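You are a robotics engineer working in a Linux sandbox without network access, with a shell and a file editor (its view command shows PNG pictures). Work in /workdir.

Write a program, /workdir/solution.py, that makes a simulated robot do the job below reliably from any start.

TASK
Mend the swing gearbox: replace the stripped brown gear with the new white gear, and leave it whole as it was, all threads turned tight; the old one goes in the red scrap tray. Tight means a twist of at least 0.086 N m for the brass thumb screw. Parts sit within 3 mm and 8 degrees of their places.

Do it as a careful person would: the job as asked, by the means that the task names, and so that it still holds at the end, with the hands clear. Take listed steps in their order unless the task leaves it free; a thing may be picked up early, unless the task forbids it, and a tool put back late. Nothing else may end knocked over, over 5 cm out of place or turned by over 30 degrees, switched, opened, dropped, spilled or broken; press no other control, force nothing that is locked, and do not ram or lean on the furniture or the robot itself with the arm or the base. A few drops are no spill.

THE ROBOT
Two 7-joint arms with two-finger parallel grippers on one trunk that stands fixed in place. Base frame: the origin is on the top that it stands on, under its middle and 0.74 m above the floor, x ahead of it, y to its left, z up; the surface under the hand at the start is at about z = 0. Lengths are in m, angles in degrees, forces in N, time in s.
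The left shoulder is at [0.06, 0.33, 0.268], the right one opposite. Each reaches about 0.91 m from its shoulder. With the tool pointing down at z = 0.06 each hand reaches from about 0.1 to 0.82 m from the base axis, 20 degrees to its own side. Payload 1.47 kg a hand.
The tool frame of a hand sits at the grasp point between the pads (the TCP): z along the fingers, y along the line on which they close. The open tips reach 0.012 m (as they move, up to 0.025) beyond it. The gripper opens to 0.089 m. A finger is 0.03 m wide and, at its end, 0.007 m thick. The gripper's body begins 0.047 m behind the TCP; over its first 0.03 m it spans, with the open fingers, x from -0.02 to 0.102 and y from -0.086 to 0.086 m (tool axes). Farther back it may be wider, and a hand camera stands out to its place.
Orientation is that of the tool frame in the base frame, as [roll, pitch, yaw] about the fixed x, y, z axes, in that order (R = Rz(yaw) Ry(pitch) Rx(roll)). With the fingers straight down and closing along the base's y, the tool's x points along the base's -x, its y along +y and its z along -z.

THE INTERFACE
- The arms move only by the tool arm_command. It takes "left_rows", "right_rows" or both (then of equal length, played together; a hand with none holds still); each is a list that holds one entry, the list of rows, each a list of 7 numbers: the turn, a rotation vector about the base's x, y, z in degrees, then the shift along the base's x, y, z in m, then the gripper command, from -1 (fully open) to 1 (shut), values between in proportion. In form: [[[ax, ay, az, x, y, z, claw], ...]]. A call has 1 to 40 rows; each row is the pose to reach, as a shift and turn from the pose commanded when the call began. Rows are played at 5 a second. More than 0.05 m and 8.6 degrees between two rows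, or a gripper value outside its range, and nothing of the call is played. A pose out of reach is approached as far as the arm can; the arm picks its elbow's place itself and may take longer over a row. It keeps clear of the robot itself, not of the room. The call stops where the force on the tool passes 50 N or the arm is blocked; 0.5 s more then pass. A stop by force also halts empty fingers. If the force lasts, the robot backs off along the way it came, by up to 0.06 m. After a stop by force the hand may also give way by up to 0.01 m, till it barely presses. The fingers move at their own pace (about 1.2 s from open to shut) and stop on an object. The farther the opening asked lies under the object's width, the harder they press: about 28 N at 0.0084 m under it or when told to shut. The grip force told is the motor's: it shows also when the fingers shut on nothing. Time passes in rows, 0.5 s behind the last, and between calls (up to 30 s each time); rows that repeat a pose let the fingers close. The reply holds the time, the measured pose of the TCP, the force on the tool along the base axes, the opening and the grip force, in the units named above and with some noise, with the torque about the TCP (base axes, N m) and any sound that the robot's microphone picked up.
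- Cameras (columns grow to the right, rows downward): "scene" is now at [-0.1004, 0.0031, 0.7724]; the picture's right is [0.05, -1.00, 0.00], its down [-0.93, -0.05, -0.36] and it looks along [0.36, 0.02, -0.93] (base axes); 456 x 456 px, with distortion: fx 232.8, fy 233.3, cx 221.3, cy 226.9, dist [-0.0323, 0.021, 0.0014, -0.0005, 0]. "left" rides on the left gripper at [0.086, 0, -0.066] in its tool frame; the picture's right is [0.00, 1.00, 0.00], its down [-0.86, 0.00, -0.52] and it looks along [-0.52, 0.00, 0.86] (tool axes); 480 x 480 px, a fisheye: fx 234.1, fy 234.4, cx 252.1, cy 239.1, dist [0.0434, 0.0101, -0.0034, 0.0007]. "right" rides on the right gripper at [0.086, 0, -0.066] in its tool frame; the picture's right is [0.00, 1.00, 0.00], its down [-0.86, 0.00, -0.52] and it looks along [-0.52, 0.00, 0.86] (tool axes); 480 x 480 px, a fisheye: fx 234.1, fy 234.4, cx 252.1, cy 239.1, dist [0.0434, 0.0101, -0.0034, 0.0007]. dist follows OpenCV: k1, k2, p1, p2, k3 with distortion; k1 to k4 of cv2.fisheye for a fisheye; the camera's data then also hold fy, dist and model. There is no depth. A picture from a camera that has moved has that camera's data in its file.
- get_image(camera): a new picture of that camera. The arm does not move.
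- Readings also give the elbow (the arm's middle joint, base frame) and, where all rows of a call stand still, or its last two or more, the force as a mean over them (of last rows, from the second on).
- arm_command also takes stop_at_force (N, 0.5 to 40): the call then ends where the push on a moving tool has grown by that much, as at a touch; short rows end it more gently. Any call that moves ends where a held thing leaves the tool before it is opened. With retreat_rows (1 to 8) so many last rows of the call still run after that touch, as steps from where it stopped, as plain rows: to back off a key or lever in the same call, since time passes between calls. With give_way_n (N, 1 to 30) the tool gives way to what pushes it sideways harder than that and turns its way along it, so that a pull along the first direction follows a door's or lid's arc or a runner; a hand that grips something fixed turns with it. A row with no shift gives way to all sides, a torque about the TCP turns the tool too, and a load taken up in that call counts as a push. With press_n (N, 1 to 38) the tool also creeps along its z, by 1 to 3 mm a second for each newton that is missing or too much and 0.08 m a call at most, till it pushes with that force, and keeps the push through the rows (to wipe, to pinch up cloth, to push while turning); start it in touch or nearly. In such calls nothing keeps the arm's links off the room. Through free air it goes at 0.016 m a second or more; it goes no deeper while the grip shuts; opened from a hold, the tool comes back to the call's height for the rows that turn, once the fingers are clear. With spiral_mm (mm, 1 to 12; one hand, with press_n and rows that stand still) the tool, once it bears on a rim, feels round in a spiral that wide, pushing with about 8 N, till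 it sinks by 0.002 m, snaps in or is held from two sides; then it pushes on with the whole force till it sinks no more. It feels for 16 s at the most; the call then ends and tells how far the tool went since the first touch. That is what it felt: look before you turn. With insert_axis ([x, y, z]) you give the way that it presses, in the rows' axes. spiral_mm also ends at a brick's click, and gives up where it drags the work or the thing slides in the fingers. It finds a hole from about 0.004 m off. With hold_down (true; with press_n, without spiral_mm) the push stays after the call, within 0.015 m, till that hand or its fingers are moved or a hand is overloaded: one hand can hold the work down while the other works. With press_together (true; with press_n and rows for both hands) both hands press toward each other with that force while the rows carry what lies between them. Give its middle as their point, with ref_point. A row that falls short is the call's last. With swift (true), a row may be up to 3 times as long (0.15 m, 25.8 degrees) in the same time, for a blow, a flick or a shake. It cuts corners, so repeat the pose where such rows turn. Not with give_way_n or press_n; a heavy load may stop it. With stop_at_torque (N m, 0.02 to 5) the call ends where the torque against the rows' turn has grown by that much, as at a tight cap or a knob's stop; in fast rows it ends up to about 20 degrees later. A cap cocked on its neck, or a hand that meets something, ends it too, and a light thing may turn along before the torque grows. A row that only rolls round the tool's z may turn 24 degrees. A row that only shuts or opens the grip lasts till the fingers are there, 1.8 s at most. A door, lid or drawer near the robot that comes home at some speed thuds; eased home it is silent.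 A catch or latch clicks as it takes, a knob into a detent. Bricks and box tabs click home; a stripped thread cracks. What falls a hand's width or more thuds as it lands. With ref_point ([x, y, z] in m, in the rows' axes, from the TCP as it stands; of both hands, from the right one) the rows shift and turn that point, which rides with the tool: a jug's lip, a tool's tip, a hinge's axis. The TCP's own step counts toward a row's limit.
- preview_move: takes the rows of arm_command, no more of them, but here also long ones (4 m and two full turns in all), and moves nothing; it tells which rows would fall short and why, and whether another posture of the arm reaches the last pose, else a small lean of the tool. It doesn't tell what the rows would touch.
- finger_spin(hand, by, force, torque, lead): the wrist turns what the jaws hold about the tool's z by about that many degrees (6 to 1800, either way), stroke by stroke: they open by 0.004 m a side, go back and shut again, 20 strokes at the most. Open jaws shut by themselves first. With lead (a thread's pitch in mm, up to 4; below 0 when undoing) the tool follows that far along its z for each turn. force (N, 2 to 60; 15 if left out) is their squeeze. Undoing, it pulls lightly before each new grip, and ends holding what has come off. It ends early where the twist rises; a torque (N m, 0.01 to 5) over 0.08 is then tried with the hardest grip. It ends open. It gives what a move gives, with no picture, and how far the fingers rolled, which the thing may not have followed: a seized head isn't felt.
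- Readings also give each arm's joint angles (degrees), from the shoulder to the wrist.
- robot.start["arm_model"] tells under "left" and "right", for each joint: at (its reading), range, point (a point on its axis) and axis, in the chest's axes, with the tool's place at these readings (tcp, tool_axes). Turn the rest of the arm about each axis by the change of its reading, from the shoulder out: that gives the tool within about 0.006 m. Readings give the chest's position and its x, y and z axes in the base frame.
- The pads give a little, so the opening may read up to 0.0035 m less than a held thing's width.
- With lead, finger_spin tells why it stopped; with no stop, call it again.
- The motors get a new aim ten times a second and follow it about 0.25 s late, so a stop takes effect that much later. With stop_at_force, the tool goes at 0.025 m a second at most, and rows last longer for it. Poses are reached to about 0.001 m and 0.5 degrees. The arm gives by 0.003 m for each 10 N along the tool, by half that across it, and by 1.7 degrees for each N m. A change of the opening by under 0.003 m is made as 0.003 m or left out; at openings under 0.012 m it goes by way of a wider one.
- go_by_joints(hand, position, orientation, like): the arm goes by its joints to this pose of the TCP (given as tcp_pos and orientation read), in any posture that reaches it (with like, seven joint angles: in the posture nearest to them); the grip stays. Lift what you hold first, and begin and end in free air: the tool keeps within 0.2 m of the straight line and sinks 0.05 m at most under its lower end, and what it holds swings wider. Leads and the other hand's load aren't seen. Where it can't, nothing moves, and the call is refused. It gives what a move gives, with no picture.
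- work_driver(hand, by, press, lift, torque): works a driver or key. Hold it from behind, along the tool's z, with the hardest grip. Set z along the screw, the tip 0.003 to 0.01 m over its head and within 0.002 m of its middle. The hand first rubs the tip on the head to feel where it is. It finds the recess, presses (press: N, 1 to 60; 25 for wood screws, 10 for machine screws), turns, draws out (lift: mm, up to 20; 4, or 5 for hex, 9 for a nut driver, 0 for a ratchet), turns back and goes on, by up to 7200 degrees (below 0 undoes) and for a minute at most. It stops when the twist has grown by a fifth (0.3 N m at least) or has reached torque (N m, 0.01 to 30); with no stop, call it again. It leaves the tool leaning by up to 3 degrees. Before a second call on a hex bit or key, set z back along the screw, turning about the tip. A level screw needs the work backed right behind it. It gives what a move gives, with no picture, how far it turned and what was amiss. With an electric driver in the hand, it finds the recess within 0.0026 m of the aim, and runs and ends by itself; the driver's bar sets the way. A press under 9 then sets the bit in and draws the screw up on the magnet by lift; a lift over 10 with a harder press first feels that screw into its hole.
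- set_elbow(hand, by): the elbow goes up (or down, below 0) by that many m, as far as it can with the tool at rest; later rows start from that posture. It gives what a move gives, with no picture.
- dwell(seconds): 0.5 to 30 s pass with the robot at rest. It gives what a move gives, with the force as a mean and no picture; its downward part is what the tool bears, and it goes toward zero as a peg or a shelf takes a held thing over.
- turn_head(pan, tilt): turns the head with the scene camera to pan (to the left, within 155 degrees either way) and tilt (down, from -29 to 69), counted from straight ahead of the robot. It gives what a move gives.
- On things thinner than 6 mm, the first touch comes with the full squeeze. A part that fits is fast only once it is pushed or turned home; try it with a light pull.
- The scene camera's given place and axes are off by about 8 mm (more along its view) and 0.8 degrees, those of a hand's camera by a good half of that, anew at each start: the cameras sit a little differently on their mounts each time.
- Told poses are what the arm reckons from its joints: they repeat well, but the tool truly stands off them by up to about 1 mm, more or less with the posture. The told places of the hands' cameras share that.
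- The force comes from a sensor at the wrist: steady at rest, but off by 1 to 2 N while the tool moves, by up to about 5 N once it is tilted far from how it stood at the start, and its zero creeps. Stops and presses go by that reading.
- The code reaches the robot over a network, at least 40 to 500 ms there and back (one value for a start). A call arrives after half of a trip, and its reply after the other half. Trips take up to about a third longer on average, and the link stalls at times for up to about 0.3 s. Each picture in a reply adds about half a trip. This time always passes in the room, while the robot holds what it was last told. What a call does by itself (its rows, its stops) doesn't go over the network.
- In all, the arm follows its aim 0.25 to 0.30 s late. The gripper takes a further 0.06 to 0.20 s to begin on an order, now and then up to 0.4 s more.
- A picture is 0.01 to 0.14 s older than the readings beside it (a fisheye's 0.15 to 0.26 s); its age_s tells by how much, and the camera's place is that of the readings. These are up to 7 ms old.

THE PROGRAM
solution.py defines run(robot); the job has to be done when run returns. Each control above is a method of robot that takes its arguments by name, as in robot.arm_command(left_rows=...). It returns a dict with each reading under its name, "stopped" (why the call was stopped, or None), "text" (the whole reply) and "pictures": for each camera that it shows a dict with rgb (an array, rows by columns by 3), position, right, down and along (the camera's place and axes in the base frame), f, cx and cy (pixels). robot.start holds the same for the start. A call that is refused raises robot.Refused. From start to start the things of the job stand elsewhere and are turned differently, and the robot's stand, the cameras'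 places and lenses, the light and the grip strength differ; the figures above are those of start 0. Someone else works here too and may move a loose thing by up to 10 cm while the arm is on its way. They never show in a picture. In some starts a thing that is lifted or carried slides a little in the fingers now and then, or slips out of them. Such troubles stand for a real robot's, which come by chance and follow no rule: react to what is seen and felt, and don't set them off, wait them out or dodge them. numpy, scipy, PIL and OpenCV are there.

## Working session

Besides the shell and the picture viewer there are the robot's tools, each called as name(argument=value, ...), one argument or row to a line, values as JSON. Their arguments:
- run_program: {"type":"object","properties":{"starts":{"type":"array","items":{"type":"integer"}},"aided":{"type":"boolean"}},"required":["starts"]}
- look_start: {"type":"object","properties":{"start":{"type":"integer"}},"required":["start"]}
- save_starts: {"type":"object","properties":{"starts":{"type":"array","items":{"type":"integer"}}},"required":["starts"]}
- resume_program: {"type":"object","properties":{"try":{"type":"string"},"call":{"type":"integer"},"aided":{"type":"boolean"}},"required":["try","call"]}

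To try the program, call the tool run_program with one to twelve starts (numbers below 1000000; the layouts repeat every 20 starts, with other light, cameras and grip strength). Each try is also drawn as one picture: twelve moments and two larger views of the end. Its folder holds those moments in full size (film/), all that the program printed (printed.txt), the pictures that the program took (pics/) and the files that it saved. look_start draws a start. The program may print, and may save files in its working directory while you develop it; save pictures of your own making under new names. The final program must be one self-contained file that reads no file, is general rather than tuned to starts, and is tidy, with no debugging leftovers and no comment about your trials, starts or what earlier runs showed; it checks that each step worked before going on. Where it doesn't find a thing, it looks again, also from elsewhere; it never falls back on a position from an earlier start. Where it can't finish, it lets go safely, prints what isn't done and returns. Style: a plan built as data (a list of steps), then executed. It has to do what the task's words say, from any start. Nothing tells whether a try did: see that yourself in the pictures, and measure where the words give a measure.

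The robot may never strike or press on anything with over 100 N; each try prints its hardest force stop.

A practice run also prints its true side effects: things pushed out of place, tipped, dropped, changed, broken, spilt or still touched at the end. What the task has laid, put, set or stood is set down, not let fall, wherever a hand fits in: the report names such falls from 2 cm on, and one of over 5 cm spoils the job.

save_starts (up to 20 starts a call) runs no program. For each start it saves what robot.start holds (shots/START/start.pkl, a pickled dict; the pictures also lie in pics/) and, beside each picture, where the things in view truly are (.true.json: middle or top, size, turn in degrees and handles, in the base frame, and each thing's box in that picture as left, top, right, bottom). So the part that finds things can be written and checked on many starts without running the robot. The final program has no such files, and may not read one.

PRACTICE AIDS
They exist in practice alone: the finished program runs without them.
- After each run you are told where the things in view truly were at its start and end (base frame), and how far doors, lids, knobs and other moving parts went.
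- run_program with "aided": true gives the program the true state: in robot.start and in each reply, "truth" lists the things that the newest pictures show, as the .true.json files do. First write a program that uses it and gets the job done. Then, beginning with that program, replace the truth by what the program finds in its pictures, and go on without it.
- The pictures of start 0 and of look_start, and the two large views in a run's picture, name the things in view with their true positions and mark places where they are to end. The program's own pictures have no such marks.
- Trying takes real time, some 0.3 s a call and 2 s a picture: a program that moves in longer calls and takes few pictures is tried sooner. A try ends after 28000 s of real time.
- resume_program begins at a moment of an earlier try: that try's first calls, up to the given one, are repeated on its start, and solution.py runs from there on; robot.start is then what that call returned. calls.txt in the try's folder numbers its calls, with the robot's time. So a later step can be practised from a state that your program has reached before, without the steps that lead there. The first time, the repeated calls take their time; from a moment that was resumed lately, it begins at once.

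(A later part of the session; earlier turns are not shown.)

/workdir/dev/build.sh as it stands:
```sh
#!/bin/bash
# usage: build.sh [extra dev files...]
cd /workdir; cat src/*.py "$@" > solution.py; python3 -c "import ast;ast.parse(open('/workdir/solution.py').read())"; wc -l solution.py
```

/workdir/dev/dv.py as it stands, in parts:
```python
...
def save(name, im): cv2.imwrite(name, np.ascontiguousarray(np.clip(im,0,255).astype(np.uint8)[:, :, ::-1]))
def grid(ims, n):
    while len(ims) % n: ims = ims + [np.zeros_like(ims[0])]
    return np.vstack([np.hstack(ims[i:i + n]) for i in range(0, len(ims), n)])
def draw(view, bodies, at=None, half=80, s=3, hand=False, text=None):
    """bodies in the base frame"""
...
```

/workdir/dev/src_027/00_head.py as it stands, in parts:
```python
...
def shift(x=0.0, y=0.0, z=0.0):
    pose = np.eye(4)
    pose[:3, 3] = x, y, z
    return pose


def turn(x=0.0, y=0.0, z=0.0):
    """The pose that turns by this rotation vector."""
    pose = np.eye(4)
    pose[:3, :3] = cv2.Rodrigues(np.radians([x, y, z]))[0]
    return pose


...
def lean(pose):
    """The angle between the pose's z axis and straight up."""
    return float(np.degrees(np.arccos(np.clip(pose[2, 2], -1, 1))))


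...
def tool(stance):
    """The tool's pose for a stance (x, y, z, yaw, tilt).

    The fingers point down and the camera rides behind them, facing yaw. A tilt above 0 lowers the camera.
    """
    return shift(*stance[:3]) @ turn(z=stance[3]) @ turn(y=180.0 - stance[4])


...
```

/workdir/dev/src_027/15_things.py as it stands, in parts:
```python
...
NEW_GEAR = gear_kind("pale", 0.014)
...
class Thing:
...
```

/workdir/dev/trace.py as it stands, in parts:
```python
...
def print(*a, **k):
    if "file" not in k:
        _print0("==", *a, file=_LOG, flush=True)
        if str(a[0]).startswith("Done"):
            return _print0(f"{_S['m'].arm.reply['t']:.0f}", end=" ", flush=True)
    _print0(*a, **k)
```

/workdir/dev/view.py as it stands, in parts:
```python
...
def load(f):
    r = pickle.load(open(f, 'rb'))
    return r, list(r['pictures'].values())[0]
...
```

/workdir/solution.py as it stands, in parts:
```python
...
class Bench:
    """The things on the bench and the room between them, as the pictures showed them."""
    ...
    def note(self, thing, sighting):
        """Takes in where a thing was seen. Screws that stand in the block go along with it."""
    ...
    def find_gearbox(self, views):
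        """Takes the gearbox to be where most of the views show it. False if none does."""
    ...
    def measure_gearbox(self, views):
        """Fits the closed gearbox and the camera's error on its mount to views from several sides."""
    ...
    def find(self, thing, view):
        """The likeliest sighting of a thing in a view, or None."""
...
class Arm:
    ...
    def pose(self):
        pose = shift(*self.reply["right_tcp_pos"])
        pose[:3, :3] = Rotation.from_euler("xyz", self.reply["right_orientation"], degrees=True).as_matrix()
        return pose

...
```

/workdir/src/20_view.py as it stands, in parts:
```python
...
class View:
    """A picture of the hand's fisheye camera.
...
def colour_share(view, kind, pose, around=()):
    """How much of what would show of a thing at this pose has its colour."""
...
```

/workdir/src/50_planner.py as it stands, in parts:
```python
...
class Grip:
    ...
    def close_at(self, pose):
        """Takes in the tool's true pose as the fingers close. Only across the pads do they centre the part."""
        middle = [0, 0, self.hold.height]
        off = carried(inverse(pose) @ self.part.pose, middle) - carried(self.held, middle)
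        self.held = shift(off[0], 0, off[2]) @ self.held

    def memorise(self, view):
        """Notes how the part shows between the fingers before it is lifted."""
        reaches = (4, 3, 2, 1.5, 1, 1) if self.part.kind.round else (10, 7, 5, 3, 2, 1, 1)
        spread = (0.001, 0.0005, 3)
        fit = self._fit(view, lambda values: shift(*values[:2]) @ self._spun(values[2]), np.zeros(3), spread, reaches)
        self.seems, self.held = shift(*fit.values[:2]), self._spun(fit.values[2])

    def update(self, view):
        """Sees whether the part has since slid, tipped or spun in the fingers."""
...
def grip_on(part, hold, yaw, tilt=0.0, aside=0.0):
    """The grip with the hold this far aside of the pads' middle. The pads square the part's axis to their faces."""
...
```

View /workdir/runs/032_start70/film.png

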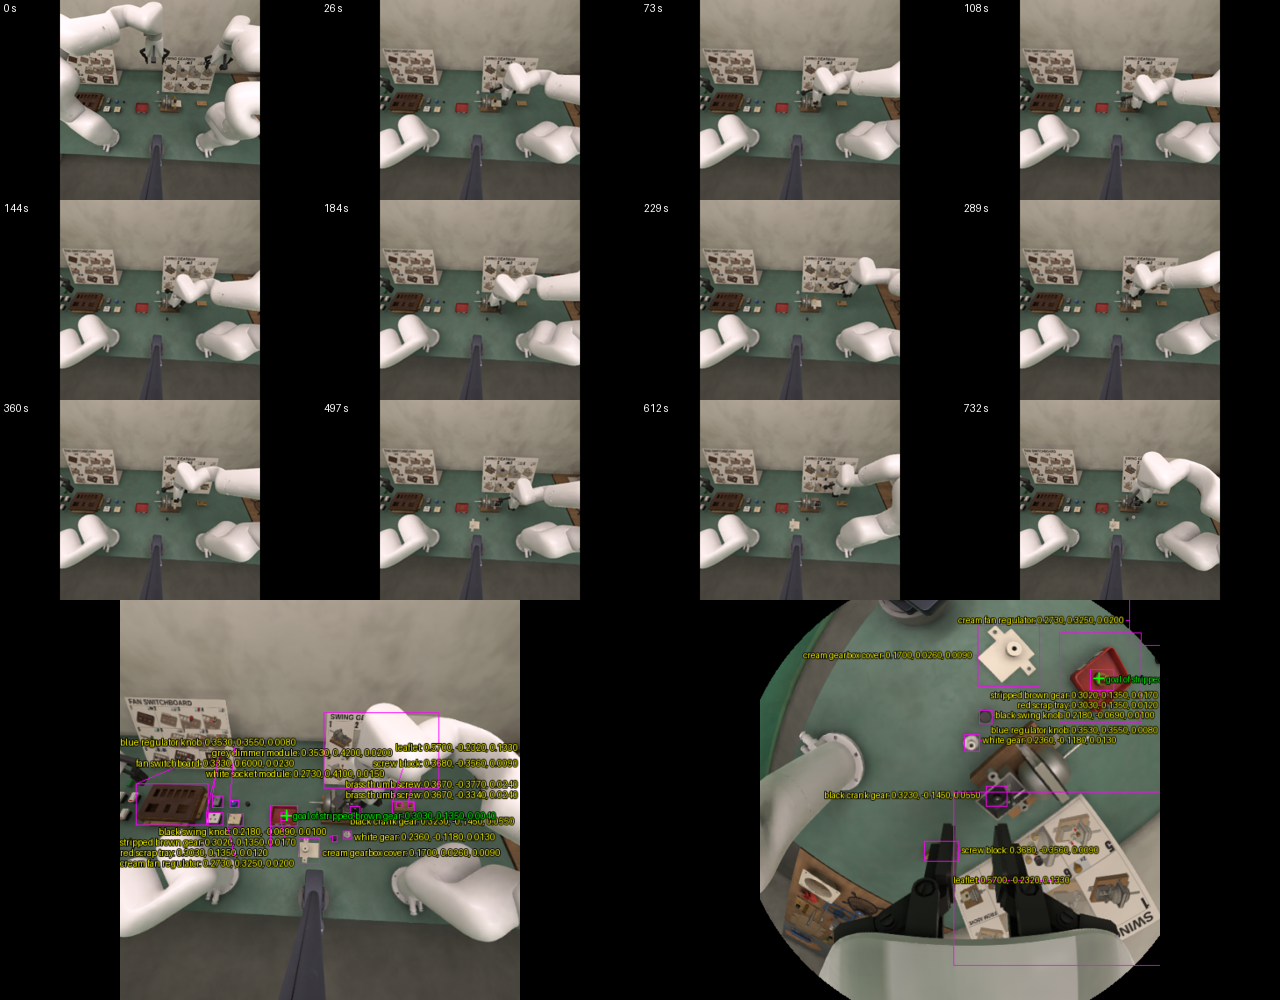

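```bash
cd /workdir && cp solution.py dev/clean_032.py && rm -rf dev/src_032 && cp -r src dev/src_032 && ls runs/032_start70 runs/032_start70/pics | head -120; sed -n 170,300p runs/032_start70/calls.txt | cut -c1-200; cat dev/trace.py
```

```text
runs/032_start70:
calls.txt
film
film.png
pics
printed.txt
solution.py

runs/032_start70/pics:
000_left.json
000_left.png
000_right.json
000_right.png
000_scene.json
000_scene.png
005_right.json
005_right.png
007_right.json
007_right.png
010_right.json
010_right.png
014_right.json
014_right.png
016_right.json
016_right.png
019_right.json
019_right.png
021_right.json
021_right.png
023_right.json
023_right.png
026_right.json
026_right.png
031_right.json
031_right.png
043_right.json
043_right.png
051_right.json
051_right.png
059_right.json
059_right.png
064_right.json
064_right.png
107_right.json
107_right.png
112_right.json
112_right.png
119_right.json
119_right.png
124_right.json
124_right.png
132_right.json
132_right.png
137_right.json
137_right.png
173_right.json
173_right.png
179_right.json
179_right.png
185_right.json
185_right.png
189_right.json
189_right.png
201_right.json
201_right.png
205_right.json
205_right.png
213_right.json
213_right.png
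218_right.json
218_right.png
226_right.json
226_right.png
230_right.json
230_right.png
240_right.json
240_right.png
245_right.json
245_right.png
249_right.json
249_right.png
257_right.json
257_right.png
261_right.json
261_right.png
266_right.json
266_right.png
271_right.json
271_right.png
278_right.json
278_right.png
286_right.json
286_right.png
299_right.json
299_right.png
308_right.json
308_right.png
318_right.json
318_right.png
327_right.json
327_right.png
336_right.json
336_right.png
346_right.json
346_right.png
355_right.json
355_right.png
365_right.json
365_right.png
374_right.json
374_right.png
383_right.json
383_right.png
393_right.json
393_right.png
402_right.json
402_right.png
411_right.json
411_right.png
421_right.json
170 354.0 s arm_command
171 357.7 s arm_command
172 357.8 s get_image
173 359.9 s preview_move
174 360.7 s arm_command
175 365.4 s arm_command
176 366.2 s arm_command
177 367.9 s arm_command
178 369.6 s arm_command
179 369.7 s get_image
180 370.1 s preview_move
181 372.3 s arm_command
182 374.8 s arm_command
183 378.2 s arm_command
184 378.4 s get_image
185 379.6 s preview_move
186 380.6 s arm_command
187 382.3 s arm_command
188 383.5 s arm_command
189 385.0 s arm_command
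190 386.9 s arm_command
191 387.0 s get_image
192 388.2 s preview_move
193 389.5 s arm_command
194 392.0 s arm_command
195 392.1 s get_image
196 393.1 s preview_move
197 394.0 s arm_command
198 398.6 s arm_command
199 399.5 s arm_command
200 400.4 s arm_command
201 401.3 s arm_command
202 402.1 s arm_command
203 403.8 s arm_command
204 403.9 s get_image
205 404.3 s preview_move
206 406.8 s arm_command
207 409.5 s arm_command
208 411.1 s arm_command
209 411.2 s get_image
210 411.9 s preview_move
211 413.1 s arm_command
212 415.5 s arm_command
213 415.7 s get_image
214 416.5 s preview_move
215 417.6 s arm_command
216 419.4 s arm_command
217 420.7 s arm_command
218 422.1 s arm_command
219 423.8 s arm_command
220 424.0 s get_image
221 425.0 s preview_move
222 427.5 s arm_command
223 428.4 s arm_command
224 428.5 s get_image
225 431.7 s preview_move
226 432.6 s arm_command
227 437.2 s arm_command
228 438.9 s arm_command
229 439.0 s get_image
230 439.3 s preview_move
231 443.2 s arm_command
232 445.5 s arm_command
233 445.6 s get_image
234 446.5 s preview_move
235 447.4 s arm_command
236 452.1 s arm_command
237 455.1 s arm_command
238 459.6 s arm_command
239 459.8 s preview_move
240 459.9 s get_image
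241 460.8 s preview_move
242 461.9 s arm_command
243 466.5 s arm_command
244 469.6 s arm_command
245 474.1 s arm_command
246 474.2 s preview_move
247 474.4 s get_image
248 475.1 s preview_move
249 476.2 s arm_command
250 477.0 s arm_command
251 477.9 s arm_command
252 478.7 s arm_command
253 483.4 s arm_command
254 486.5 s arm_command
255 490.9 s arm_command
256 491.2 s preview_move
257 492.9 s arm_command
258 496.6 s arm_command
259 496.8 s get_image
260 497.6 s preview_move
261 498.7 s arm_command
262 500.8 s arm_command
263 502.6 s arm_command
264 502.9 s preview_move
265 504.6 s arm_command
266 506.0 s arm_command
267 507.7 s arm_command
268 507.8 s get_image
269 508.7 s preview_move
270 509.8 s arm_command
271 511.8 s arm_command
272 513.8 s arm_command
273 514.2 s preview_move
274 517.3 s arm_command
275 520.3 s arm_command
276 523.2 s arm_command
277 523.3 s get_image
278 524.1 s preview_move
279 525.2 s arm_command
280 527.2 s arm_command
281 529.1 s arm_command
282 529.4 s preview_move
283 531.1 s arm_command
284 533.3 s arm_command
285 535.0 s arm_command
286 535.1 s get_image
287 536.0 s preview_move
288 537.1 s arm_command
289 539.1 s arm_command
290 541.0 s arm_command
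291 541.2 s preview_move
292 543.0 s arm_command
293 544.2 s arm_command
294 545.9 s arm_command
295 546.0 s get_image
296 547.0 s preview_move
297 548.1 s arm_command
298 550.1 s arm_command
299 552.0 s arm_command
300 552.3 s preview_move


# ======================================================================== development trace (not part of the final file)
import pickle as _pickle, time as _time
_S = {"n": 0, "m": None, "truth": []}
_NAMES = {'knob': 'black swing knob', 'cover': 'cream gearbox cover', 'brown gear': 'stripped brown gear', 'white gear': 'white gear',
          'screw block': 'screw block', 'scrap tray': 'red scrap tray', 'near screw': 'brass thumb screw', 'far screw': 'brass thumb screw'}
_LOG = open("trace.txt", "w")
def _log(*a):
    print(*a, file=_LOG, flush=True)
def _r(v, k=1000, d=1):
    return np.round(np.asarray(v, float) * k, d).tolist()
def _true(thing, pose):
    ts = [t for t in _S["truth"] if t.get("name") == _NAMES[thing.name] and "centre" in t]
    if not ts: return ""
    mid = thing.kind.middle(pose) if thing.kind is not COVER else carried(pose, [0, -0.0133, 0.0085])
    t = min(ts, key=lambda t: np.linalg.norm(np.array(t["centre"]) - mid))
    return f"ERR {_r(mid - t['centre'])} true yaw {t['yaw']} tilt {t['tilt']}"
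_call0 = Arm._call
def _call(self, name, **arguments):
    _call0(self, name, **arguments)
    r = self.reply; _S["n"] += 1
    rows = arguments.get("right_rows", [[]])[0]
    opts = {k: v for k, v in arguments.items() if k not in ("right_rows", "left_rows")}
    tail = r["text"].split("head pan")[1].split("\n", 1)[1:] if "head pan" in r["text"] else ""
    _log(f"   [{_S['n']}] t{r['t']} {name} n{len(rows)} {opts if opts else ''} p{_r(r['right_tcp_pos'])} o{r['right_orientation']} F{r['right_wrist_force']} Tz{r['right_wrist_torque'][2]} w{r['right_grip_width']}", " ".join(tail).replace("\n", "; ")[:200])
Arm._call = _call
def _look(self):
    r = self.robot.get_image(camera="right"); _S["n"] += 1
    _S["truth"] = r.get("truth", [])
    m = _S["m"]
    _pickle.dump({**self.reply, **r, "mount": self.mount, "error": self.camera_error, "gearbox": m.bench.gearbox,
                  "things": [(t.name, t.pose, t.nest) for t in m.bench.things], "held": m.grip and (m.grip.part.name, m.grip.held, m.grip.seems)}, open(f"v{_S['n']:04d}.pkl", "wb"))
    _log(f"   [{_S['n']}] look")
    return View(r["pictures"]["right"], self.width, self.mount, self.camera_error)
Arm.look = _look
_follow0 = Arm.can_follow
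def _can_follow(self, corners):
    ok = _follow0(self, corners); _S["n"] += 1
    if not ok: _log(f"   [{_S['n']}] preview FAILS", [_r(c, 1, 3) for c in corners])
    return ok
Arm.can_follow = _can_follow
_find0 = Bench.find
def _find(self, thing, view):
    seen = _find0(self, thing, view)
    _log("  find", thing.name, None if seen is None else f"{seen.nest} merit {seen.merit:.2f} at {_r(seen.pose[:3, 3])} lean {lean(seen.pose):.0f} heading {heading(seen.pose):.1f} {_true(thing, seen.pose)}")
    return seen
Bench.find = _find
def _wrap(cls, name, after):
    old = getattr(cls, name)
    def new(self, *a, **k):
        t = _time.process_time()
        out = old(self, *a, **k)
        _log(f"  {name} ({_time.process_time() - t:.1f}s)", after(self, out, *a))
        return out
    setattr(cls, name, new)
_wrap(Bench, "find_gearbox", lambda s, o, v: o and (_r(s.gearbox[:2, 3]), round(heading(s.gearbox))))
_wrap(Bench, "measure_gearbox", lambda s, o, v: (len(v), round(o[1], 2), _r(s.gearbox[:2, 3]), round(heading(s.gearbox), 2), _r(o[0][:3, 3]), _true(s.knob, s.knob.pose)))
_wrap(Bench, "find_fallen", lambda s, o, t, v: (t.name, len(v), o and f"merit {o.merit:.2f} at {_r(t.kind.middle(o.pose))} lean {lean(o.pose):.0f} az {heading(o.pose @ turn(y=-90)):.0f} {_true(t, o.pose)}"))
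_wrap(Bench, "follow", lambda s, o, t, v, l: (t.name, o, _r(t.pose[:2, 3]), round(heading(t.pose), 1), _true(t, t.pose)))
_wrap(Grip, "memorise", lambda s, o, v: (s.part.name, _r(s.held[:3, 3]), "seems", _r(s.seems[:2, 3]), round(heading(v.tool @ s.held), 1), _true(s.part, v.tool @ s.held)))
_wrap(Grip, "update", lambda s, o, v: (s.part.name, _r(s.held[:3, 3]), "lean", round(lean(v.tool @ s.held), 1), round(heading(v.tool @ s.held), 1), _true(s.part, v.tool @ s.held)))
_wrap(Planner, "choose_grip", lambda s, o, p, g: (p.name, _r(o[0].stance[:3]), _r(o[0].stance[3:], 1), o[0].hold.width, o[1]))
_wrap(Planner, "choose_place", lambda s, o, g, goal: (goal, o and (_r(o.stance[:3]), _r(o.stance[3:], 1))))
_wrap(Planner, "stroke", lambda s, o, *a: o)
_wrap(Mender, "sink", lambda s, o, p: (o, _r(s.arm.aim[:3] - p.stance[:3])))
_init0 = Mender.__init__
def _init(self, robot):
    _init0(self, robot); _S["m"] = self
Mender.__init__ = _init
_print0 = print
def print(*a, **k):
    if "file" not in k:
        _print0("==", *a, file=_LOG, flush=True)
        if str(a[0]).startswith("Done"):
            return _print0(f"{_S['m'].arm.reply['t']:.0f}", end=" ", flush=True)
    _print0(*a, **k)
```

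```bash
cd /workdir && python3 -c "
from PIL import Image, ImageDraw
names=['226','230','240','245','249','257','261','266','271']
W=Image.new('RGB',(480*3,480*3))
for i,n in enumerate(names):
    im=Image.open(f'runs/032_start70/pics/{n}_right.png').convert('RGB')
    ImageDraw.Draw(im).text((5,5),n,fill='yellow')
    W.paste(im,(480*(i%3),480*(i//3)))
W.save('dev/m70.png')
"
```

```text
(no output)
```

View /workdir/dev/m70.png

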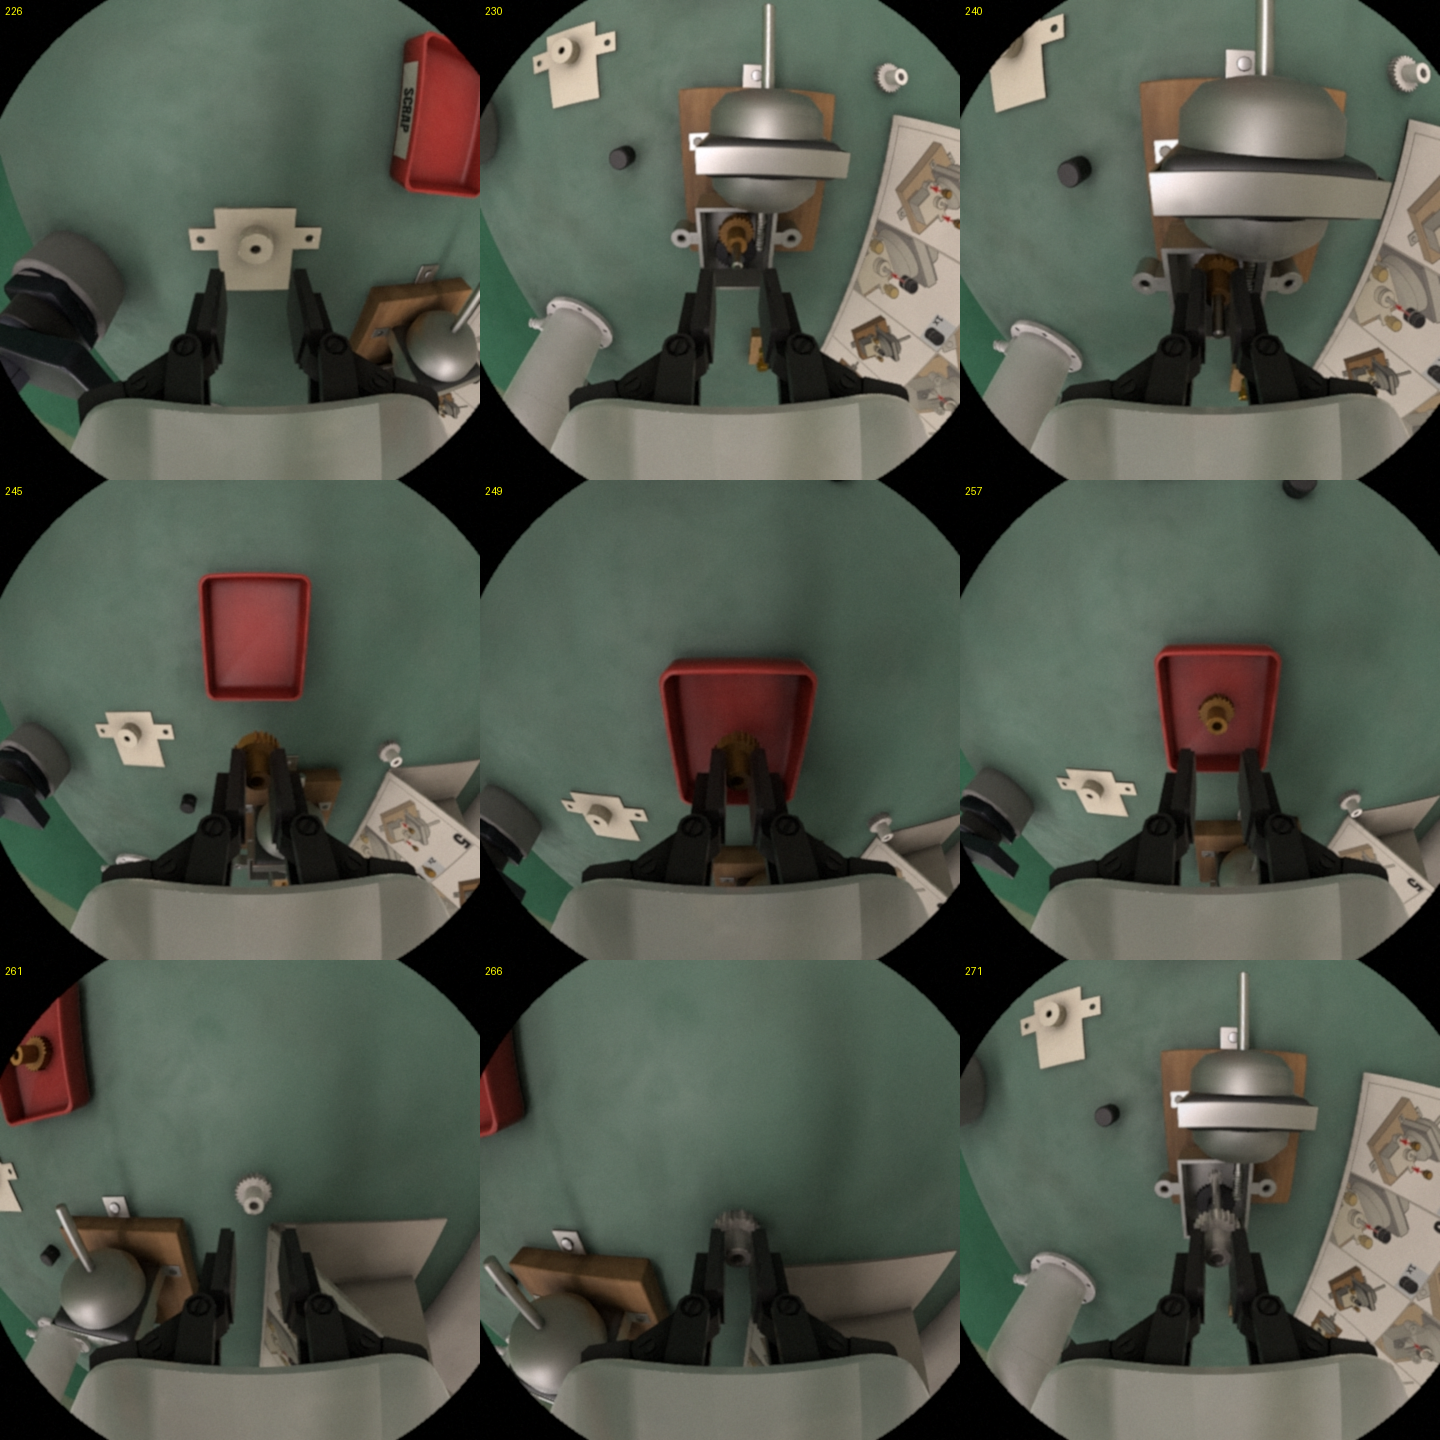

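```bash
cd /workdir && dev/build.sh dev/trace.py
```

```text
1946 solution.py
```

run_program(
  starts=[70],
  aided=true,
)

```text
start 70: the program ran to its end; ended at 909 s after 468 calls; force stops 0; side effects: none; picture: runs/033_start70/film.png
truly, at the start (base frame, m): white gear middle [0.463, 0.012, 0.013], turned 28.0 degrees; cream gearbox cover middle [0.323, -0.133, 0.081], turned -90.0 degrees; brass thumb screw middle [0.283, -0.12, 0.081], turned -90.0 degrees; brass thumb screw middle [0.363, -0.12, 0.081], turned -90.0 degrees; black swing knob middle [0.323, -0.12, 0.105], turned -90.0 degrees; red scrap tray top [0.303, 0.135, 0.004], turned -90.0 degrees; leaflet middle [0.57, -0.232, 0.133], turned -90.0 degrees; screw block middle [0.368, -0.355, 0.009], turned -90.0 degrees; red scrap tray middle [0.303, 0.135, 0.012], turned -90.0 degrees; black dimmer knob middle [0.353, 0.295, 0.008], turned -90.0 degrees
truly, at the end (base frame, m): white gear middle [0.323, -0.12, 0.069], turned 28.0 degrees; cream gearbox cover middle [0.323, -0.133, 0.081], turned -90.0 degrees; brass thumb screw middle [0.283, -0.12, 0.081], turned 18.0 degrees; brass thumb screw middle [0.363, -0.12, 0.081], turned 35.0 degrees; black swing knob middle [0.323, -0.12, 0.105], turned -90.0 degrees; stripped brown gear middle [0.304, 0.135, 0.017], turned -90.0 degrees; red scrap tray top [0.303, 0.135, 0.004], turned -90.0 degrees; red scrap tray middle [0.303, 0.135, 0.012], turned -90.0 degrees; black dimmer knob middle [0.353, 0.295, 0.008], turned -90.0 degrees; white socket module middle [0.273, 0.41, 0.015], turned -90.0 degrees; cream fan regulator middle [0.273, 0.325, 0.02], turned -90.0 degrees; fan switchboard middle [0.333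, 0.6, 0.023], turned -90.0 degrees; grey dimmer module middle [0.353, 0.42, 0.02], turned -90.0 degrees; blue regulator knob middle [0.353, 0.355, 0.008], turned -55.0 degrees; leaflet middle [0.57, -0.232, 0.133], turned -90.0 degrees
34 97 225 350 382 419 456 498 530 564 597 635 744 850 881 896 905
```

```bash
cd /workdir && cat dev/dv.py | head -40; cat runs/032_start70/pics/266_right.json; echo; grep -n -E "memorise|update|choose_grip|choose_place|sink" runs/033_start70/trace.txt | grep -n -E "white|seat" | head -12
```

```text
"""dev helpers: loads src/*.py"""
import glob, pickle, sys, os
_src=''.join(open(f).read() for f in sorted(glob.glob('/workdir/src/*.py')))
exec(compile(_src,'built','exec'))
def rec(s,tag,k=0):
    d=f'/workdir/runs/011_start{s}' if s!=0 else '/workdir/runs/010_start0'
    fs=sorted(glob.glob(f'{d}/[0-9][0-9][0-9]_{tag}.pkl'))
    if len(fs)<=k: return None
    return pickle.load(open(fs[k],'rb'))
def tpose(r):
    p=shift(*r['right_tcp_pos']); p[:3,:3]=Rotation.from_euler('xyz',r['right_orientation'],degrees=True).as_matrix(); return p
def T(r,n,near=None):
    ts=[t for t in r['truth'] if t['name']==n and 'centre' in t]
    if near is not None: ts.sort(key=lambda t:np.linalg.norm(np.array(t['centre'])-near))
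    return ts[0] if ts else None
def save(name, im): cv2.imwrite(name, np.ascontiguousarray(np.clip(im,0,255).astype(np.uint8)[:, :, ::-1]))
def grid(ims, n):
    while len(ims) % n: ims = ims + [np.zeros_like(ims[0])]
    return np.vstack([np.hstack(ims[i:i + n]) for i in range(0, len(ims), n)])
def draw(view, bodies, at=None, half=80, s=3, hand=False, text=None):
    """bodies in the base frame"""
    sc=[(sh,inverse(view.camera)@p) for sh,p in bodies]
    u,v=view.project(at) if at is not None else (half,half)
    M=np.array([[s,0,s*(half-u)],[0,s,s*(half-v)]],float)
    im=cv2.warpAffine(np.clip(view.rgb,0,255).astype(np.uint8),M,(2*half*s,2*half*s),flags=cv2.INTER_CUBIC)
    pts=[view.pixels(carried(p,o[:,:3])) for (sh,p),o in zip(sc,view.contour(sc))]
    if hand: pts.append(view.project(view.hand.points(view.tool)))
    for P in pts:
        for q in P@M[:,:2].T+M[:,2]:
            if np.all(np.abs(q)<5000): cv2.circle(im,(int(round(q[0]*16)),int(round(q[1]*16))),14,(255,0,255),-1,cv2.LINE_AA,4)
    if text: cv2.putText(im,text,(3,14),0,0.45,(255,255,0),1,cv2.LINE_AA)
    return im
STARTS=(0,2,3,5,6,8,10,18,19)
MOUNT=shift(0.0865,0,-0.0664); MOUNT[:3,:3]=np.array([[0,-0.8551,-0.5185],[1,0,0],[0,-0.5185,0.8551]]); MOUNT[:3,:3]=Rotation.from_matrix(MOUNT[:3,:3]).as_matrix()
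def mkview(r,err=np.eye(4)): return View(r['pictures']['right'],r['right_grip_width'],MOUNT,err)
def errpose(v): return shift(*v[:3])@turn(*v[3:6])
def assembled(g): return [(COVER,g@shift(z=0.072)),(KNOB,g@shift(z=0.095)),(SCREW,g@shift(-0.04,0,0.067)),(SCREW,g@shift(0.04,0,0.067))]
NAMES={'knob':'black swing knob','cover':'cream gearbox cover','brown gear':'stripped brown gear','white gear':'white gear','screw block':'screw block','scrap tray':'red scrap tray'}
def true_pose(kind,t):
    p=shift(*t['centre'])@shift(z=-kind.height/2)
{"position": [0.4619, 0.098, 0.1078], "right": [1.0, -0.0001, 0.0019], "down": [-0.001, -0.8515, 0.5245], "along": [0.0016, -0.5245, -0.8515], "f": 234.1, "cx": 252.1, "cy": 239.1, "fy": 234.4, "dist": [0.0434, 0.0101, -0.0034, 0.0007], "model": "fisheye", "age_s": 0.205}
38:290:  choose_grip (0.1s) ('white gear', [462.9, 12.0, 41.8], [-90.2, 0.0], 0.014, 'seat')
39:295:  choose_grip (0.0s) ('white gear', [462.7, 11.7, 41.8], [-90.2, 0.0], 0.014, 'seat')
40:302:  memorise (0.0s) ('white gear', [-0.2, -0.0, 41.7], 'seems', [0.0, -0.3], -0.3, 'ERR [1.1, -0.9, -0.2] true yaw 28.0 tilt 0')
41:303:  choose_place (0.1s) ('seat', ([323.3, -119.9, 97.7], [-90.2, 0.0]))
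42:307:  update (0.5s) ('white gear', [-0.2, -0.0, 41.7], 'lean', 0.2, -0.3, 'ERR [0.6, -0.7, -0.1] true yaw 28.0 tilt 0')
43:308:  choose_place (0.0s) ('seat', ([323.3, -119.9, 97.7], [-90.2, -0.0]))
45:320:  choose_grip (0.1s) ('cover', [158.4, 60.3, 30.0], [-90.5, 0.0], 0.0235, 'seat')
46:325:  choose_grip (0.0s) ('cover', [158.9, 60.0, 30.0], [-90.6, 0.0], 0.0235, 'seat')
48:335:  choose_place (0.1s) ('seat', ([323.3, -119.9, 101.9], [-90.0, 0.0]))
50:340:  choose_place (0.0s) ('seat', ([323.3, -119.9, 101.9], [-89.5, 0.0]))
52:358:  choose_grip (0.1s) ('far screw', [367.4, -378.1, 51.8], [-90.2, 0.0], 0.018, 'seat')
53:363:  choose_grip (0.0s) ('far screw', [367.6, -378.3, 51.8], [-90.2, 0.0], 0.018, 'seat')
```

```bash
cd /workdir && python3 - <<'E'
import json,glob
for f in sorted(glob.glob('runs/032_start70/pics/*_right.json'))[-20:]:
    d=json.load(open(f)); print(f[-14:], {k:d[k] for k in d if k in('position','along')})
E
```

```text
278_right.json {'position': [0.323, -0.0343, 0.239], 'along': [0.0014, -0.5247, -0.8513]}
286_right.json {'position': [0.3234, -0.0345, 0.2393], 'along': [-0.0037, -0.5167, -0.8562]}
299_right.json {'position': [0.3069, -0.1578, 0.1328], 'along': [-0.003, -0.5188, -0.8549]}
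308_right.json {'position': [0.3954, -0.1446, 0.1323], 'along': [0.0016, -0.5188, -0.8549]}
318_right.json {'position': [0.1461, 0.002, 0.1321], 'along': [-0.0021, -0.5195, -0.8545]}
327_right.json {'position': [0.268, 0.1195, 0.1326], 'along': [-0.0001, -0.5144, -0.8576]}
336_right.json {'position': [0.2378, 0.0636, 0.132], 'along': [-0.0005, -0.519, -0.8548]}
346_right.json {'position': [0.222, -0.1062, 0.1327], 'along': [0.001, -0.5166, -0.8562]}
355_right.json {'position': [0.2838, -0.112, 0.1325], 'along': [0.0019, -0.5171, -0.856]}
365_right.json {'position': [0.4343, -0.1011, 0.1315], 'along': [-0.0043, -0.5248, -0.8513]}
374_right.json {'position': [0.3585, -0.1891, 0.1315], 'along': [-0.004, -0.5229, -0.8524]}
383_right.json {'position': [0.4226, -0.2027, 0.1325], 'along': [-0.0027, -0.5161, -0.8565]}
393_right.json {'position': [0.2864, -0.2387, 0.1326], 'along': [0.0009, -0.5156, -0.8569]}
402_right.json {'position': [0.1826, 0.0395, 0.1325], 'along': [0.0007, -0.5178, -0.8554]}
411_right.json {'position': [0.1821, -0.0539, 0.132], 'along': [0.0032, -0.5202, -0.854]}
421_right.json {'position': [0.2981, -0.3476, 0.1325], 'along': [-0.0012, -0.5175, -0.8557]}
431_right.json {'position': [0.1101, 0.2018, 0.132], 'along': [-0.0013, -0.5187, -0.855]}
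441_right.json {'position': [0.3713, -0.1325, 0.1323], 'along': [-0.1373, -0.5002, -0.855]}
450_right.json {'position': [0.1913, 0.2091, 0.132], 'along': [-0.0038, -0.515, -0.8572]}
460_right.json {'position': [0.1753, -0.057, 0.1327], 'along': [0.3656, -0.366, -0.8558]}
```

```bash
cd /workdir/dev && cat > u14.py <<'E'
from dv import *
import json
from PIL import Image
good=sorted(glob.glob('/workdir/runs/033_start70/v*.pkl'))
r=pickle.load(open(good[-1],'rb')); mount,err=r['mount'],r['error']
def pic(n,d='/workdir/runs/032_start70/pics'):
    p=json.load(open(f'{d}/{n}_right.json')); p['rgb']=np.array(Image.open(f'{d}/{n}_right.png').convert('RGB')); return View(p,0.0135,mount,err)
if __name__=='__main__':
    part=Thing('white gear',NEW_GEAR,pose=shift(0.4627,0.0117,0))
    g=grip_on(part,NEW_GEAR.holds[0],-90.2)
    v=pic('266'); g.close_at(v.tool); g.memorise(v)
    print(np.round(g.held[:3,3]*1000,1),np.round(g.seems[:3,3]*1000,1))
    ims=[draw(v,[(NEW_GEAR.shape,v.tool@g.seems@g.held)],at=(v.tool@g.held)[:3,3],half=50,s=4,text='266')]
    h0=g.held
    for n in ('271','278','286','299','308'):
        v=pic(n); g.update(v); print(n,np.round(g.held[:3,3]*1000,1),round(lean(v.tool@g.held),1))
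        ims.append(draw(v,[(NEW_GEAR.shape,v.tool@g.seems@g.held)],at=(v.tool@h0)[:3,3],half=50,s=4,text=n))
    save('/workdir/dev/m70b.png',grid(ims,3))
E
python3 u14.py
```

```text
[ 0.9  0.  42.1] [ 0.2 -0.3  0. ]
271 [ 0.9  0.  42.1] 0.2
278 [ 0.9  0.  42.1] 0.4
286 [ 0.9  0.  42.1] 0.2
299 [ 0.9  0.  42.1] 0.1
308 [ 0.9  0.  42.1] 0.4
```

View /workdir/dev/m70b.png

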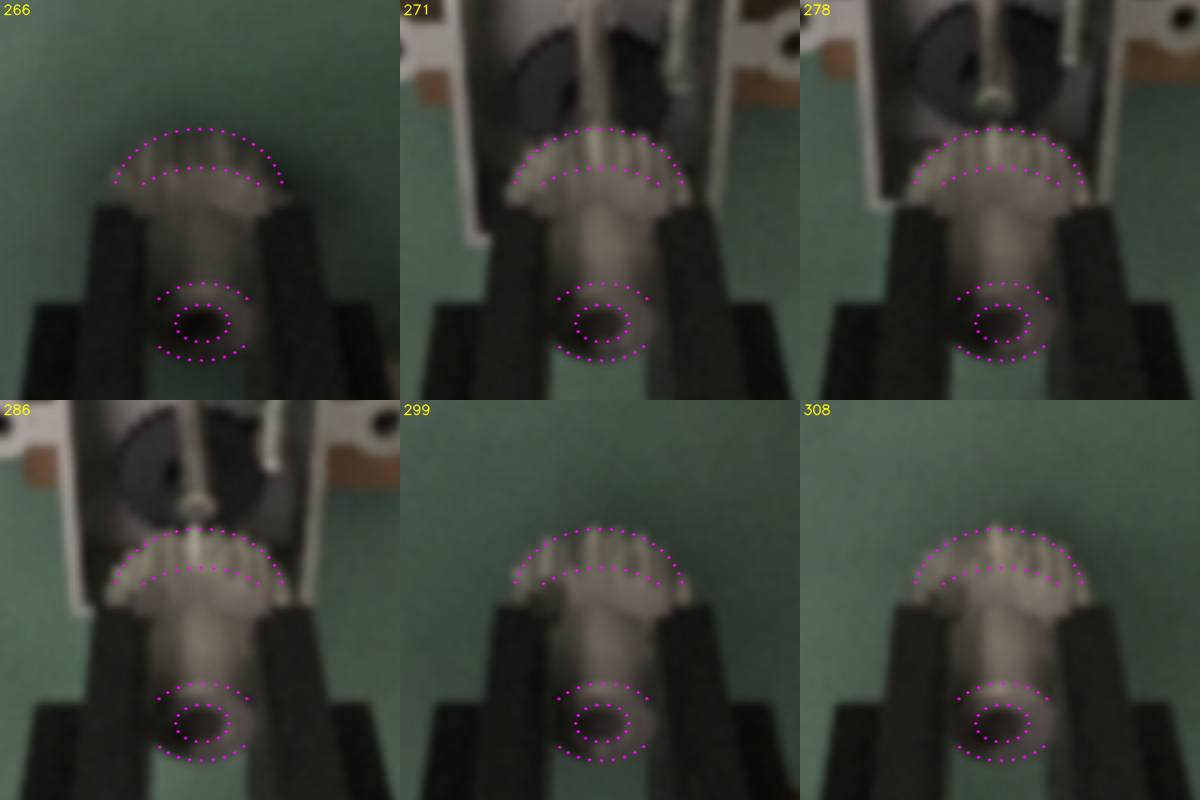

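```bash
cd /workdir/dev && cat > u15.py <<'E'
from u14 import *
import u14
rng=np.random.default_rng(1)
import dv
for k in range(14):
    u14.err=r['error']@shift(*rng.normal(0,0.0003,3))@turn(*rng.normal(0,0.08,3))
    part=Thing('white gear',NEW_GEAR,pose=shift(0.4627,0.0117+rng.normal(0,0.0006),0))
    g=grip_on(part,NEW_GEAR.holds[0],-90.2)
    v=pic('266'); g.close_at(v.tool); g.memorise(v)
    out=[np.round(g.held[:3,3]*1000,1).tolist(),np.round(g.seems[:2,3]*1000,1).tolist()]
    for n in ('271','278','299'):
        v=pic(n); sh=colour_share(v,NEW_GEAR,v.tool@g.seems@g.held); g.update(v); out.append((n,round(sh,2),round(g.held[2,3]*1000,1),round(lean(v.tool@g.held))))
    print(*out)
E
python3 u15.py; python3 -c "
import json
for n in ('261','266','271'): print(json.load(open(f'/workdir/runs/032_start70/pics/{n}_right.json'))['position'])"; grep -n -B12 -A14 "memorise.*white" /workdir/runs/033_start70/trace.txt | cut -c1-210
```

```text
[0.6, 0.0, 42.1] [-0.0, -0.2] ('271', 0.78, np.float64(42.1), 0) ('278', 0.79, np.float64(42.1), 0) ('299', 0.77, np.float64(42.1), 0)
[0.8, 0.0, 42.1] [0.2, -0.2] ('271', 0.78, np.float64(42.1), 0) ('278', 0.79, np.float64(42.1), 0) ('299', 0.77, np.float64(42.1), 0)
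[0.9, 0.0, 42.1] [-0.1, -0.4] ('271', 0.79, np.float64(42.1), 0) ('278', 0.79, np.float64(42.1), 0) ('299', 0.79, np.float64(42.1), 0)
[0.6, 0.0, 42.1] [-0.3, -0.1] ('271', 0.8, np.float64(42.1), 0) ('278', 0.8, np.float64(42.1), 0) ('299', 0.8, np.float64(42.1), 0)
[1.3, 0.0, 42.1] [-0.3, -0.4] ('271', 0.79, np.float64(42.1), 0) ('278', 0.79, np.float64(42.1), 0) ('299', 0.78, np.float64(42.1), 0)
[0.5, 0.0, 42.1] [0.7, -0.2] ('271', 0.78, np.float64(42.1), 0) ('278', 0.79, np.float64(42.1), 0) ('299', 0.77, np.float64(42.1), 0)
[1.2, 0.0, 42.1] [0.3, -0.2] ('271', 0.79, np.float64(42.1), 0) ('278', 0.79, np.float64(42.1), 0) ('299', 0.78, np.float64(42.1), 0)
[0.2, 0.0, 42.1] [0.8, -0.2] ('271', 0.78, np.float64(42.1), 0) ('278', 0.79, np.float64(42.1), 0) ('299', 0.77, np.float64(42.1), 0)
[0.3, 0.0, 42.1] [0.6, -0.2] ('271', 0.78, np.float64(42.1), 0) ('278', 0.79, np.float64(42.1), 0) ('299', 0.77, np.float64(42.1), 0)
[1.0, 0.0, 42.1] [0.0, -0.4] ('271', 0.79, np.float64(42.1), 0) ('278', 0.79, np.float64(42.1), 0) ('299', 0.78, np.float64(42.1), 0)
[0.7, 0.0, 42.1] [0.6, -0.1] ('271', 0.78, np.float64(42.1), 0) ('278', 0.79, np.float64(42.1), 0) ('299', 0.77, np.float64(42.1), 0)
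[0.2, 0.0, 42.1] [0.7, -0.1] ('271', 0.78, np.float64(42.1), 0) ('278', 0.78, np.float64(42.1), 0) ('299', 0.79, np.float64(42.1), 0)
[1.4, 0.0, 42.1] [-0.5, -0.2] ('271', 0.78, np.float64(42.1), 0) ('278', 0.79, np.float64(42.1), 0) ('299', 0.77, np.float64(42.1), 0)
[0.9, 0.0, 42.1] [0.4, -0.3] ('271', 0.79, np.float64(42.1), 0) ('278', 0.79, np.float64(42.1), 0) ('299', 0.79, np.float64(42.1), 0)
[0.4651, 0.097, 0.1581]
[0.4619, 0.098, 0.1078]
[0.3236, -0.0349, 0.2292]
290-  choose_grip (0.1s) ('white gear', [462.9, 12.0, 41.8], [-90.2, 0.0], 0.014, 'seat')
291-   [223] t422.5 arm_command n9  p[462.9, 12.2, 95.1] o[-179.8, 0.0, 89.7] F[-0.2, -0.1, 0.0] Tz0.0 w0.0231 
292-   [224] t423.4 arm_command n1  p[463.5, 11.0, 92.0] o[-179.9, 0.1, 89.6] F[0.0, -0.1, 0.1] Tz0.0 w0.0231 
293-   [225] look
294-  find white gear loose merit 1.73 at [462.7, 11.7, 0.0] lean 0 heading 0.0 ERR [-0.3, -0.3, 0.0] true yaw 28.0 tilt 0
295-  choose_grip (0.0s) ('white gear', [462.7, 11.7, 41.8], [-90.2, 0.0], 0.014, 'seat')
296-   [227] t426.9 arm_command n1  p[463.3, 11.3, 92.0] o[-179.9, 0.1, 89.6] F[-0.1, -0.1, 0.2] Tz0.0 w0.0231 
297-   [228] t431.6 arm_command n20 {'stop_at_force': 4} p[462.4, 11.8, 41.3] o[-179.9, 0.1, 90.1] F[-0.2, -0.2, 0.2] Tz0.0 w0.0231 
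298-   [229] t432.4 arm_command n1  p[462.5, 12.0, 41.7] o[-179.9, 0.0, 90.1] F[-0.3, -0.1, 0.2] Tz0.0 w0.0231 
299-   [230] t433.3 arm_command n1  p[462.5, 11.9, 41.8] o[179.6, 0.0, 89.5] F[-0.3, 0.0, 0.1] Tz0.0 w0.0231 
300-   [231] t435.0 arm_command n2  p[462.5, 11.9, 41.7] o[179.6, 0.0, 89.5] F[-0.4, -0.1, 0.0] Tz0.0 w0.0139 
301-   [232] look
302:  memorise (0.0s) ('white gear', [-0.2, -0.0, 41.7], 'seems', [0.0, -0.3], -0.3, 'ERR [1.1, -0.9, -0.2] true yaw 28.0 tilt 0')
303-  choose_place (0.1s) ('seat', ([323.3, -119.9, 97.7], [-90.2, 0.0]))
304-   [234] t439.4 arm_command n16  p[462.5, 12.0, 163.2] o[180.0, 0.0, 90.1] F[-0.1, -0.2, -0.3] Tz0.0 w0.0139 
305-   [235] t441.6 arm_command n8  p[323.1, -120.2, 162.3] o[180.0, -0.1, 89.6] F[0.0, -0.3, 0.1] Tz0.0 w0.0139 
306-   [236] look
307-  update (0.5s) ('white gear', [-0.2, -0.0, 41.7], 'lean', 0.2, -0.3, 'ERR [0.6, -0.7, -0.1] true yaw 28.0 tilt 0')
308-  choose_place (0.0s) ('seat', ([323.3, -119.9, 97.7], [-90.2, -0.0]))
309-   [238] t443.6 arm_command n2  p[323.5, -119.7, 154.8] o[180.0, 0.0, 89.6] F[-0.1, -0.2, 0.4] Tz0.0 w0.0139 
310-   [239] t444.5 arm_command n1  p[323.5, -120.0, 152.9] o[180.0, 0.0, 90.1] F[-0.3, -0.3, 0.3] Tz0.0 w0.0139 
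311-   [240] t449.1 arm_command n20 {'stop_at_force': 3} p[323.4, -120.0, 113.9] o[180.0, 0.0, 90.1] F[-0.1, -0.2, 0.2] Tz0.0 w0.0139 
312-   [241] t451.8 arm_command n12 {'stop_at_force': 3} p[323.3, -120.1, 97.7] o[180.0, 0.0, 90.1] F[-0.5, -0.4, 0.9] Tz0.0 w0.0139 stopped in row 10 (right hand): the force on the tool changed by as much as w
313-   [242] t453.0 arm_command n9 {'stop_at_force': 3} p[323.5, -120.1, 97.7] o[180.0, 0.0, 89.9] F[-0.2, -0.5, 0.7] Tz0.0 w0.0139 stopped in row 3 (right hand): the force on the tool changed by as much as was
314-  sink (0.0s) (np.True_, [0.2, -0.2, -0.0])
315-   [243] t454.6 arm_command n2  p[323.5, -120.1, 97.6] o[180.0, 0.0, 89.9] F[-0.1, -0.4, 0.2] Tz0.0 w0.0241 
316-   [244] t456.3 arm_command n5  p[323.1, -120.4, 147.4] o[180.0, -0.1, 89.9] F[0.0, -0.3, -0.1] Tz-0.01 w0.0241 
```

```bash
cd /workdir/dev && cat > u16.py <<'E'
from dv import *
import json
from PIL import Image
r=pickle.load(open(sorted(glob.glob('/workdir/runs/033_start70/v*.pkl'))[-1],'rb')); mount=r['mount']
def pic(n,w,err,d='/workdir/runs/032_start70/pics'):
    p=json.load(open(f'{d}/{n}_right.json')); p['rgb']=np.array(Image.open(f'{d}/{n}_right.png').convert('RGB')); return View(p,w,mount,err)
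b=Bench()
views=[pic(n,0.0889,np.eye(4)) for n in ('005','007','010')]
b.find_gearbox(views)
near=[pic(n,0.0889,np.eye(4)) for n in ('014','016','019','021','023','026')]
b.find_gearbox(near); err,sup=b.measure_gearbox(near)
if __name__=='__main__':
  print(np.round(err[:3,3]*1000,2),np.round(r['error'][:3,3]*1000,2),sup)
  for w in (0.013,0.0135,0.014,0.0146):
    part=b.new_gear; part.pose=shift(0.4629,0.012,0); part.nest='loose'
    seen=b.find(part,pic('261',0.0231,err)); b.note(part,seen); print(np.round(part.pose[:3,3]*1000,1),lean(part.pose),seen.merit)
    g=grip_on(part,NEW_GEAR.holds[0],-90.2)
    v=pic('266',w,err); g.close_at(v.tool); g.memorise(v)
    out=[w,np.round(g.held[:3,3]*1000,1).tolist(),np.round(g.seems[:2,3]*1000,1).tolist()]
    for n in ('271','278','299','308'):
        v=pic(n,w,err); g.update(v); out.append((n,float(round(g.held[2,3]*1000,1)),round(lean(v.tool@g.held))))
    print(*out)
E
python3 u16.py; sed -n 218,240p /workdir/runs/032_start70/calls.txt; diff /workdir/runs/032_start70/solution.py clean_032.py && echo same
```

```text
[-3.57  1.24 -2.68] [-3.5   1.15 -2.36] 0.768292248249054
[462.1  11.4   0. ] 0.0 1.8049220574524232
0.013 [0.6, 0.0, 42.1] [0.4, -0.1] ('271', 42.1, 0) ('278', 42.1, 0) ('299', 42.1, 0) ('308', 41.4, 0)
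[462.1  11.4   0. ] 0.0 1.8049220574524232
0.0135 [0.6, 0.0, 42.1] [0.4, -0.1] ('271', 42.1, 0) ('278', 42.1, 0) ('299', 42.1, 0) ('308', 41.4, 0)
[462.1  11.4   0. ] 0.0 1.8049220574524232
0.014 [0.6, 0.0, 42.1] [0.4, 0.0] ('271', 51.6, 0) ('278', 51.6, 0) ('299', 51.6, 0) ('308', 51.6, 0)
[462.1  11.4   0. ] 0.0 1.8049220574524232
0.0146 [0.6, 0.0, 42.1] [0.4, -0.0] ('271', 42.1, 0) ('278', 51.3, 0) ('299', 51.3, 0) ('308', 51.3, 0)
218 422.1 s arm_command
219 423.8 s arm_command
220 424.0 s get_image
221 425.0 s preview_move
222 427.5 s arm_command
223 428.4 s arm_command
224 428.5 s get_image
225 431.7 s preview_move
226 432.6 s arm_command
227 437.2 s arm_command
228 438.9 s arm_command
229 439.0 s get_image
230 439.3 s preview_move
231 443.2 s arm_command
232 445.5 s arm_command
233 445.6 s get_image
234 446.5 s preview_move
235 447.4 s arm_command
236 452.1 s arm_command
237 455.1 s arm_command
238 459.6 s arm_command
239 459.8 s preview_move
240 459.9 s get_image
same
```

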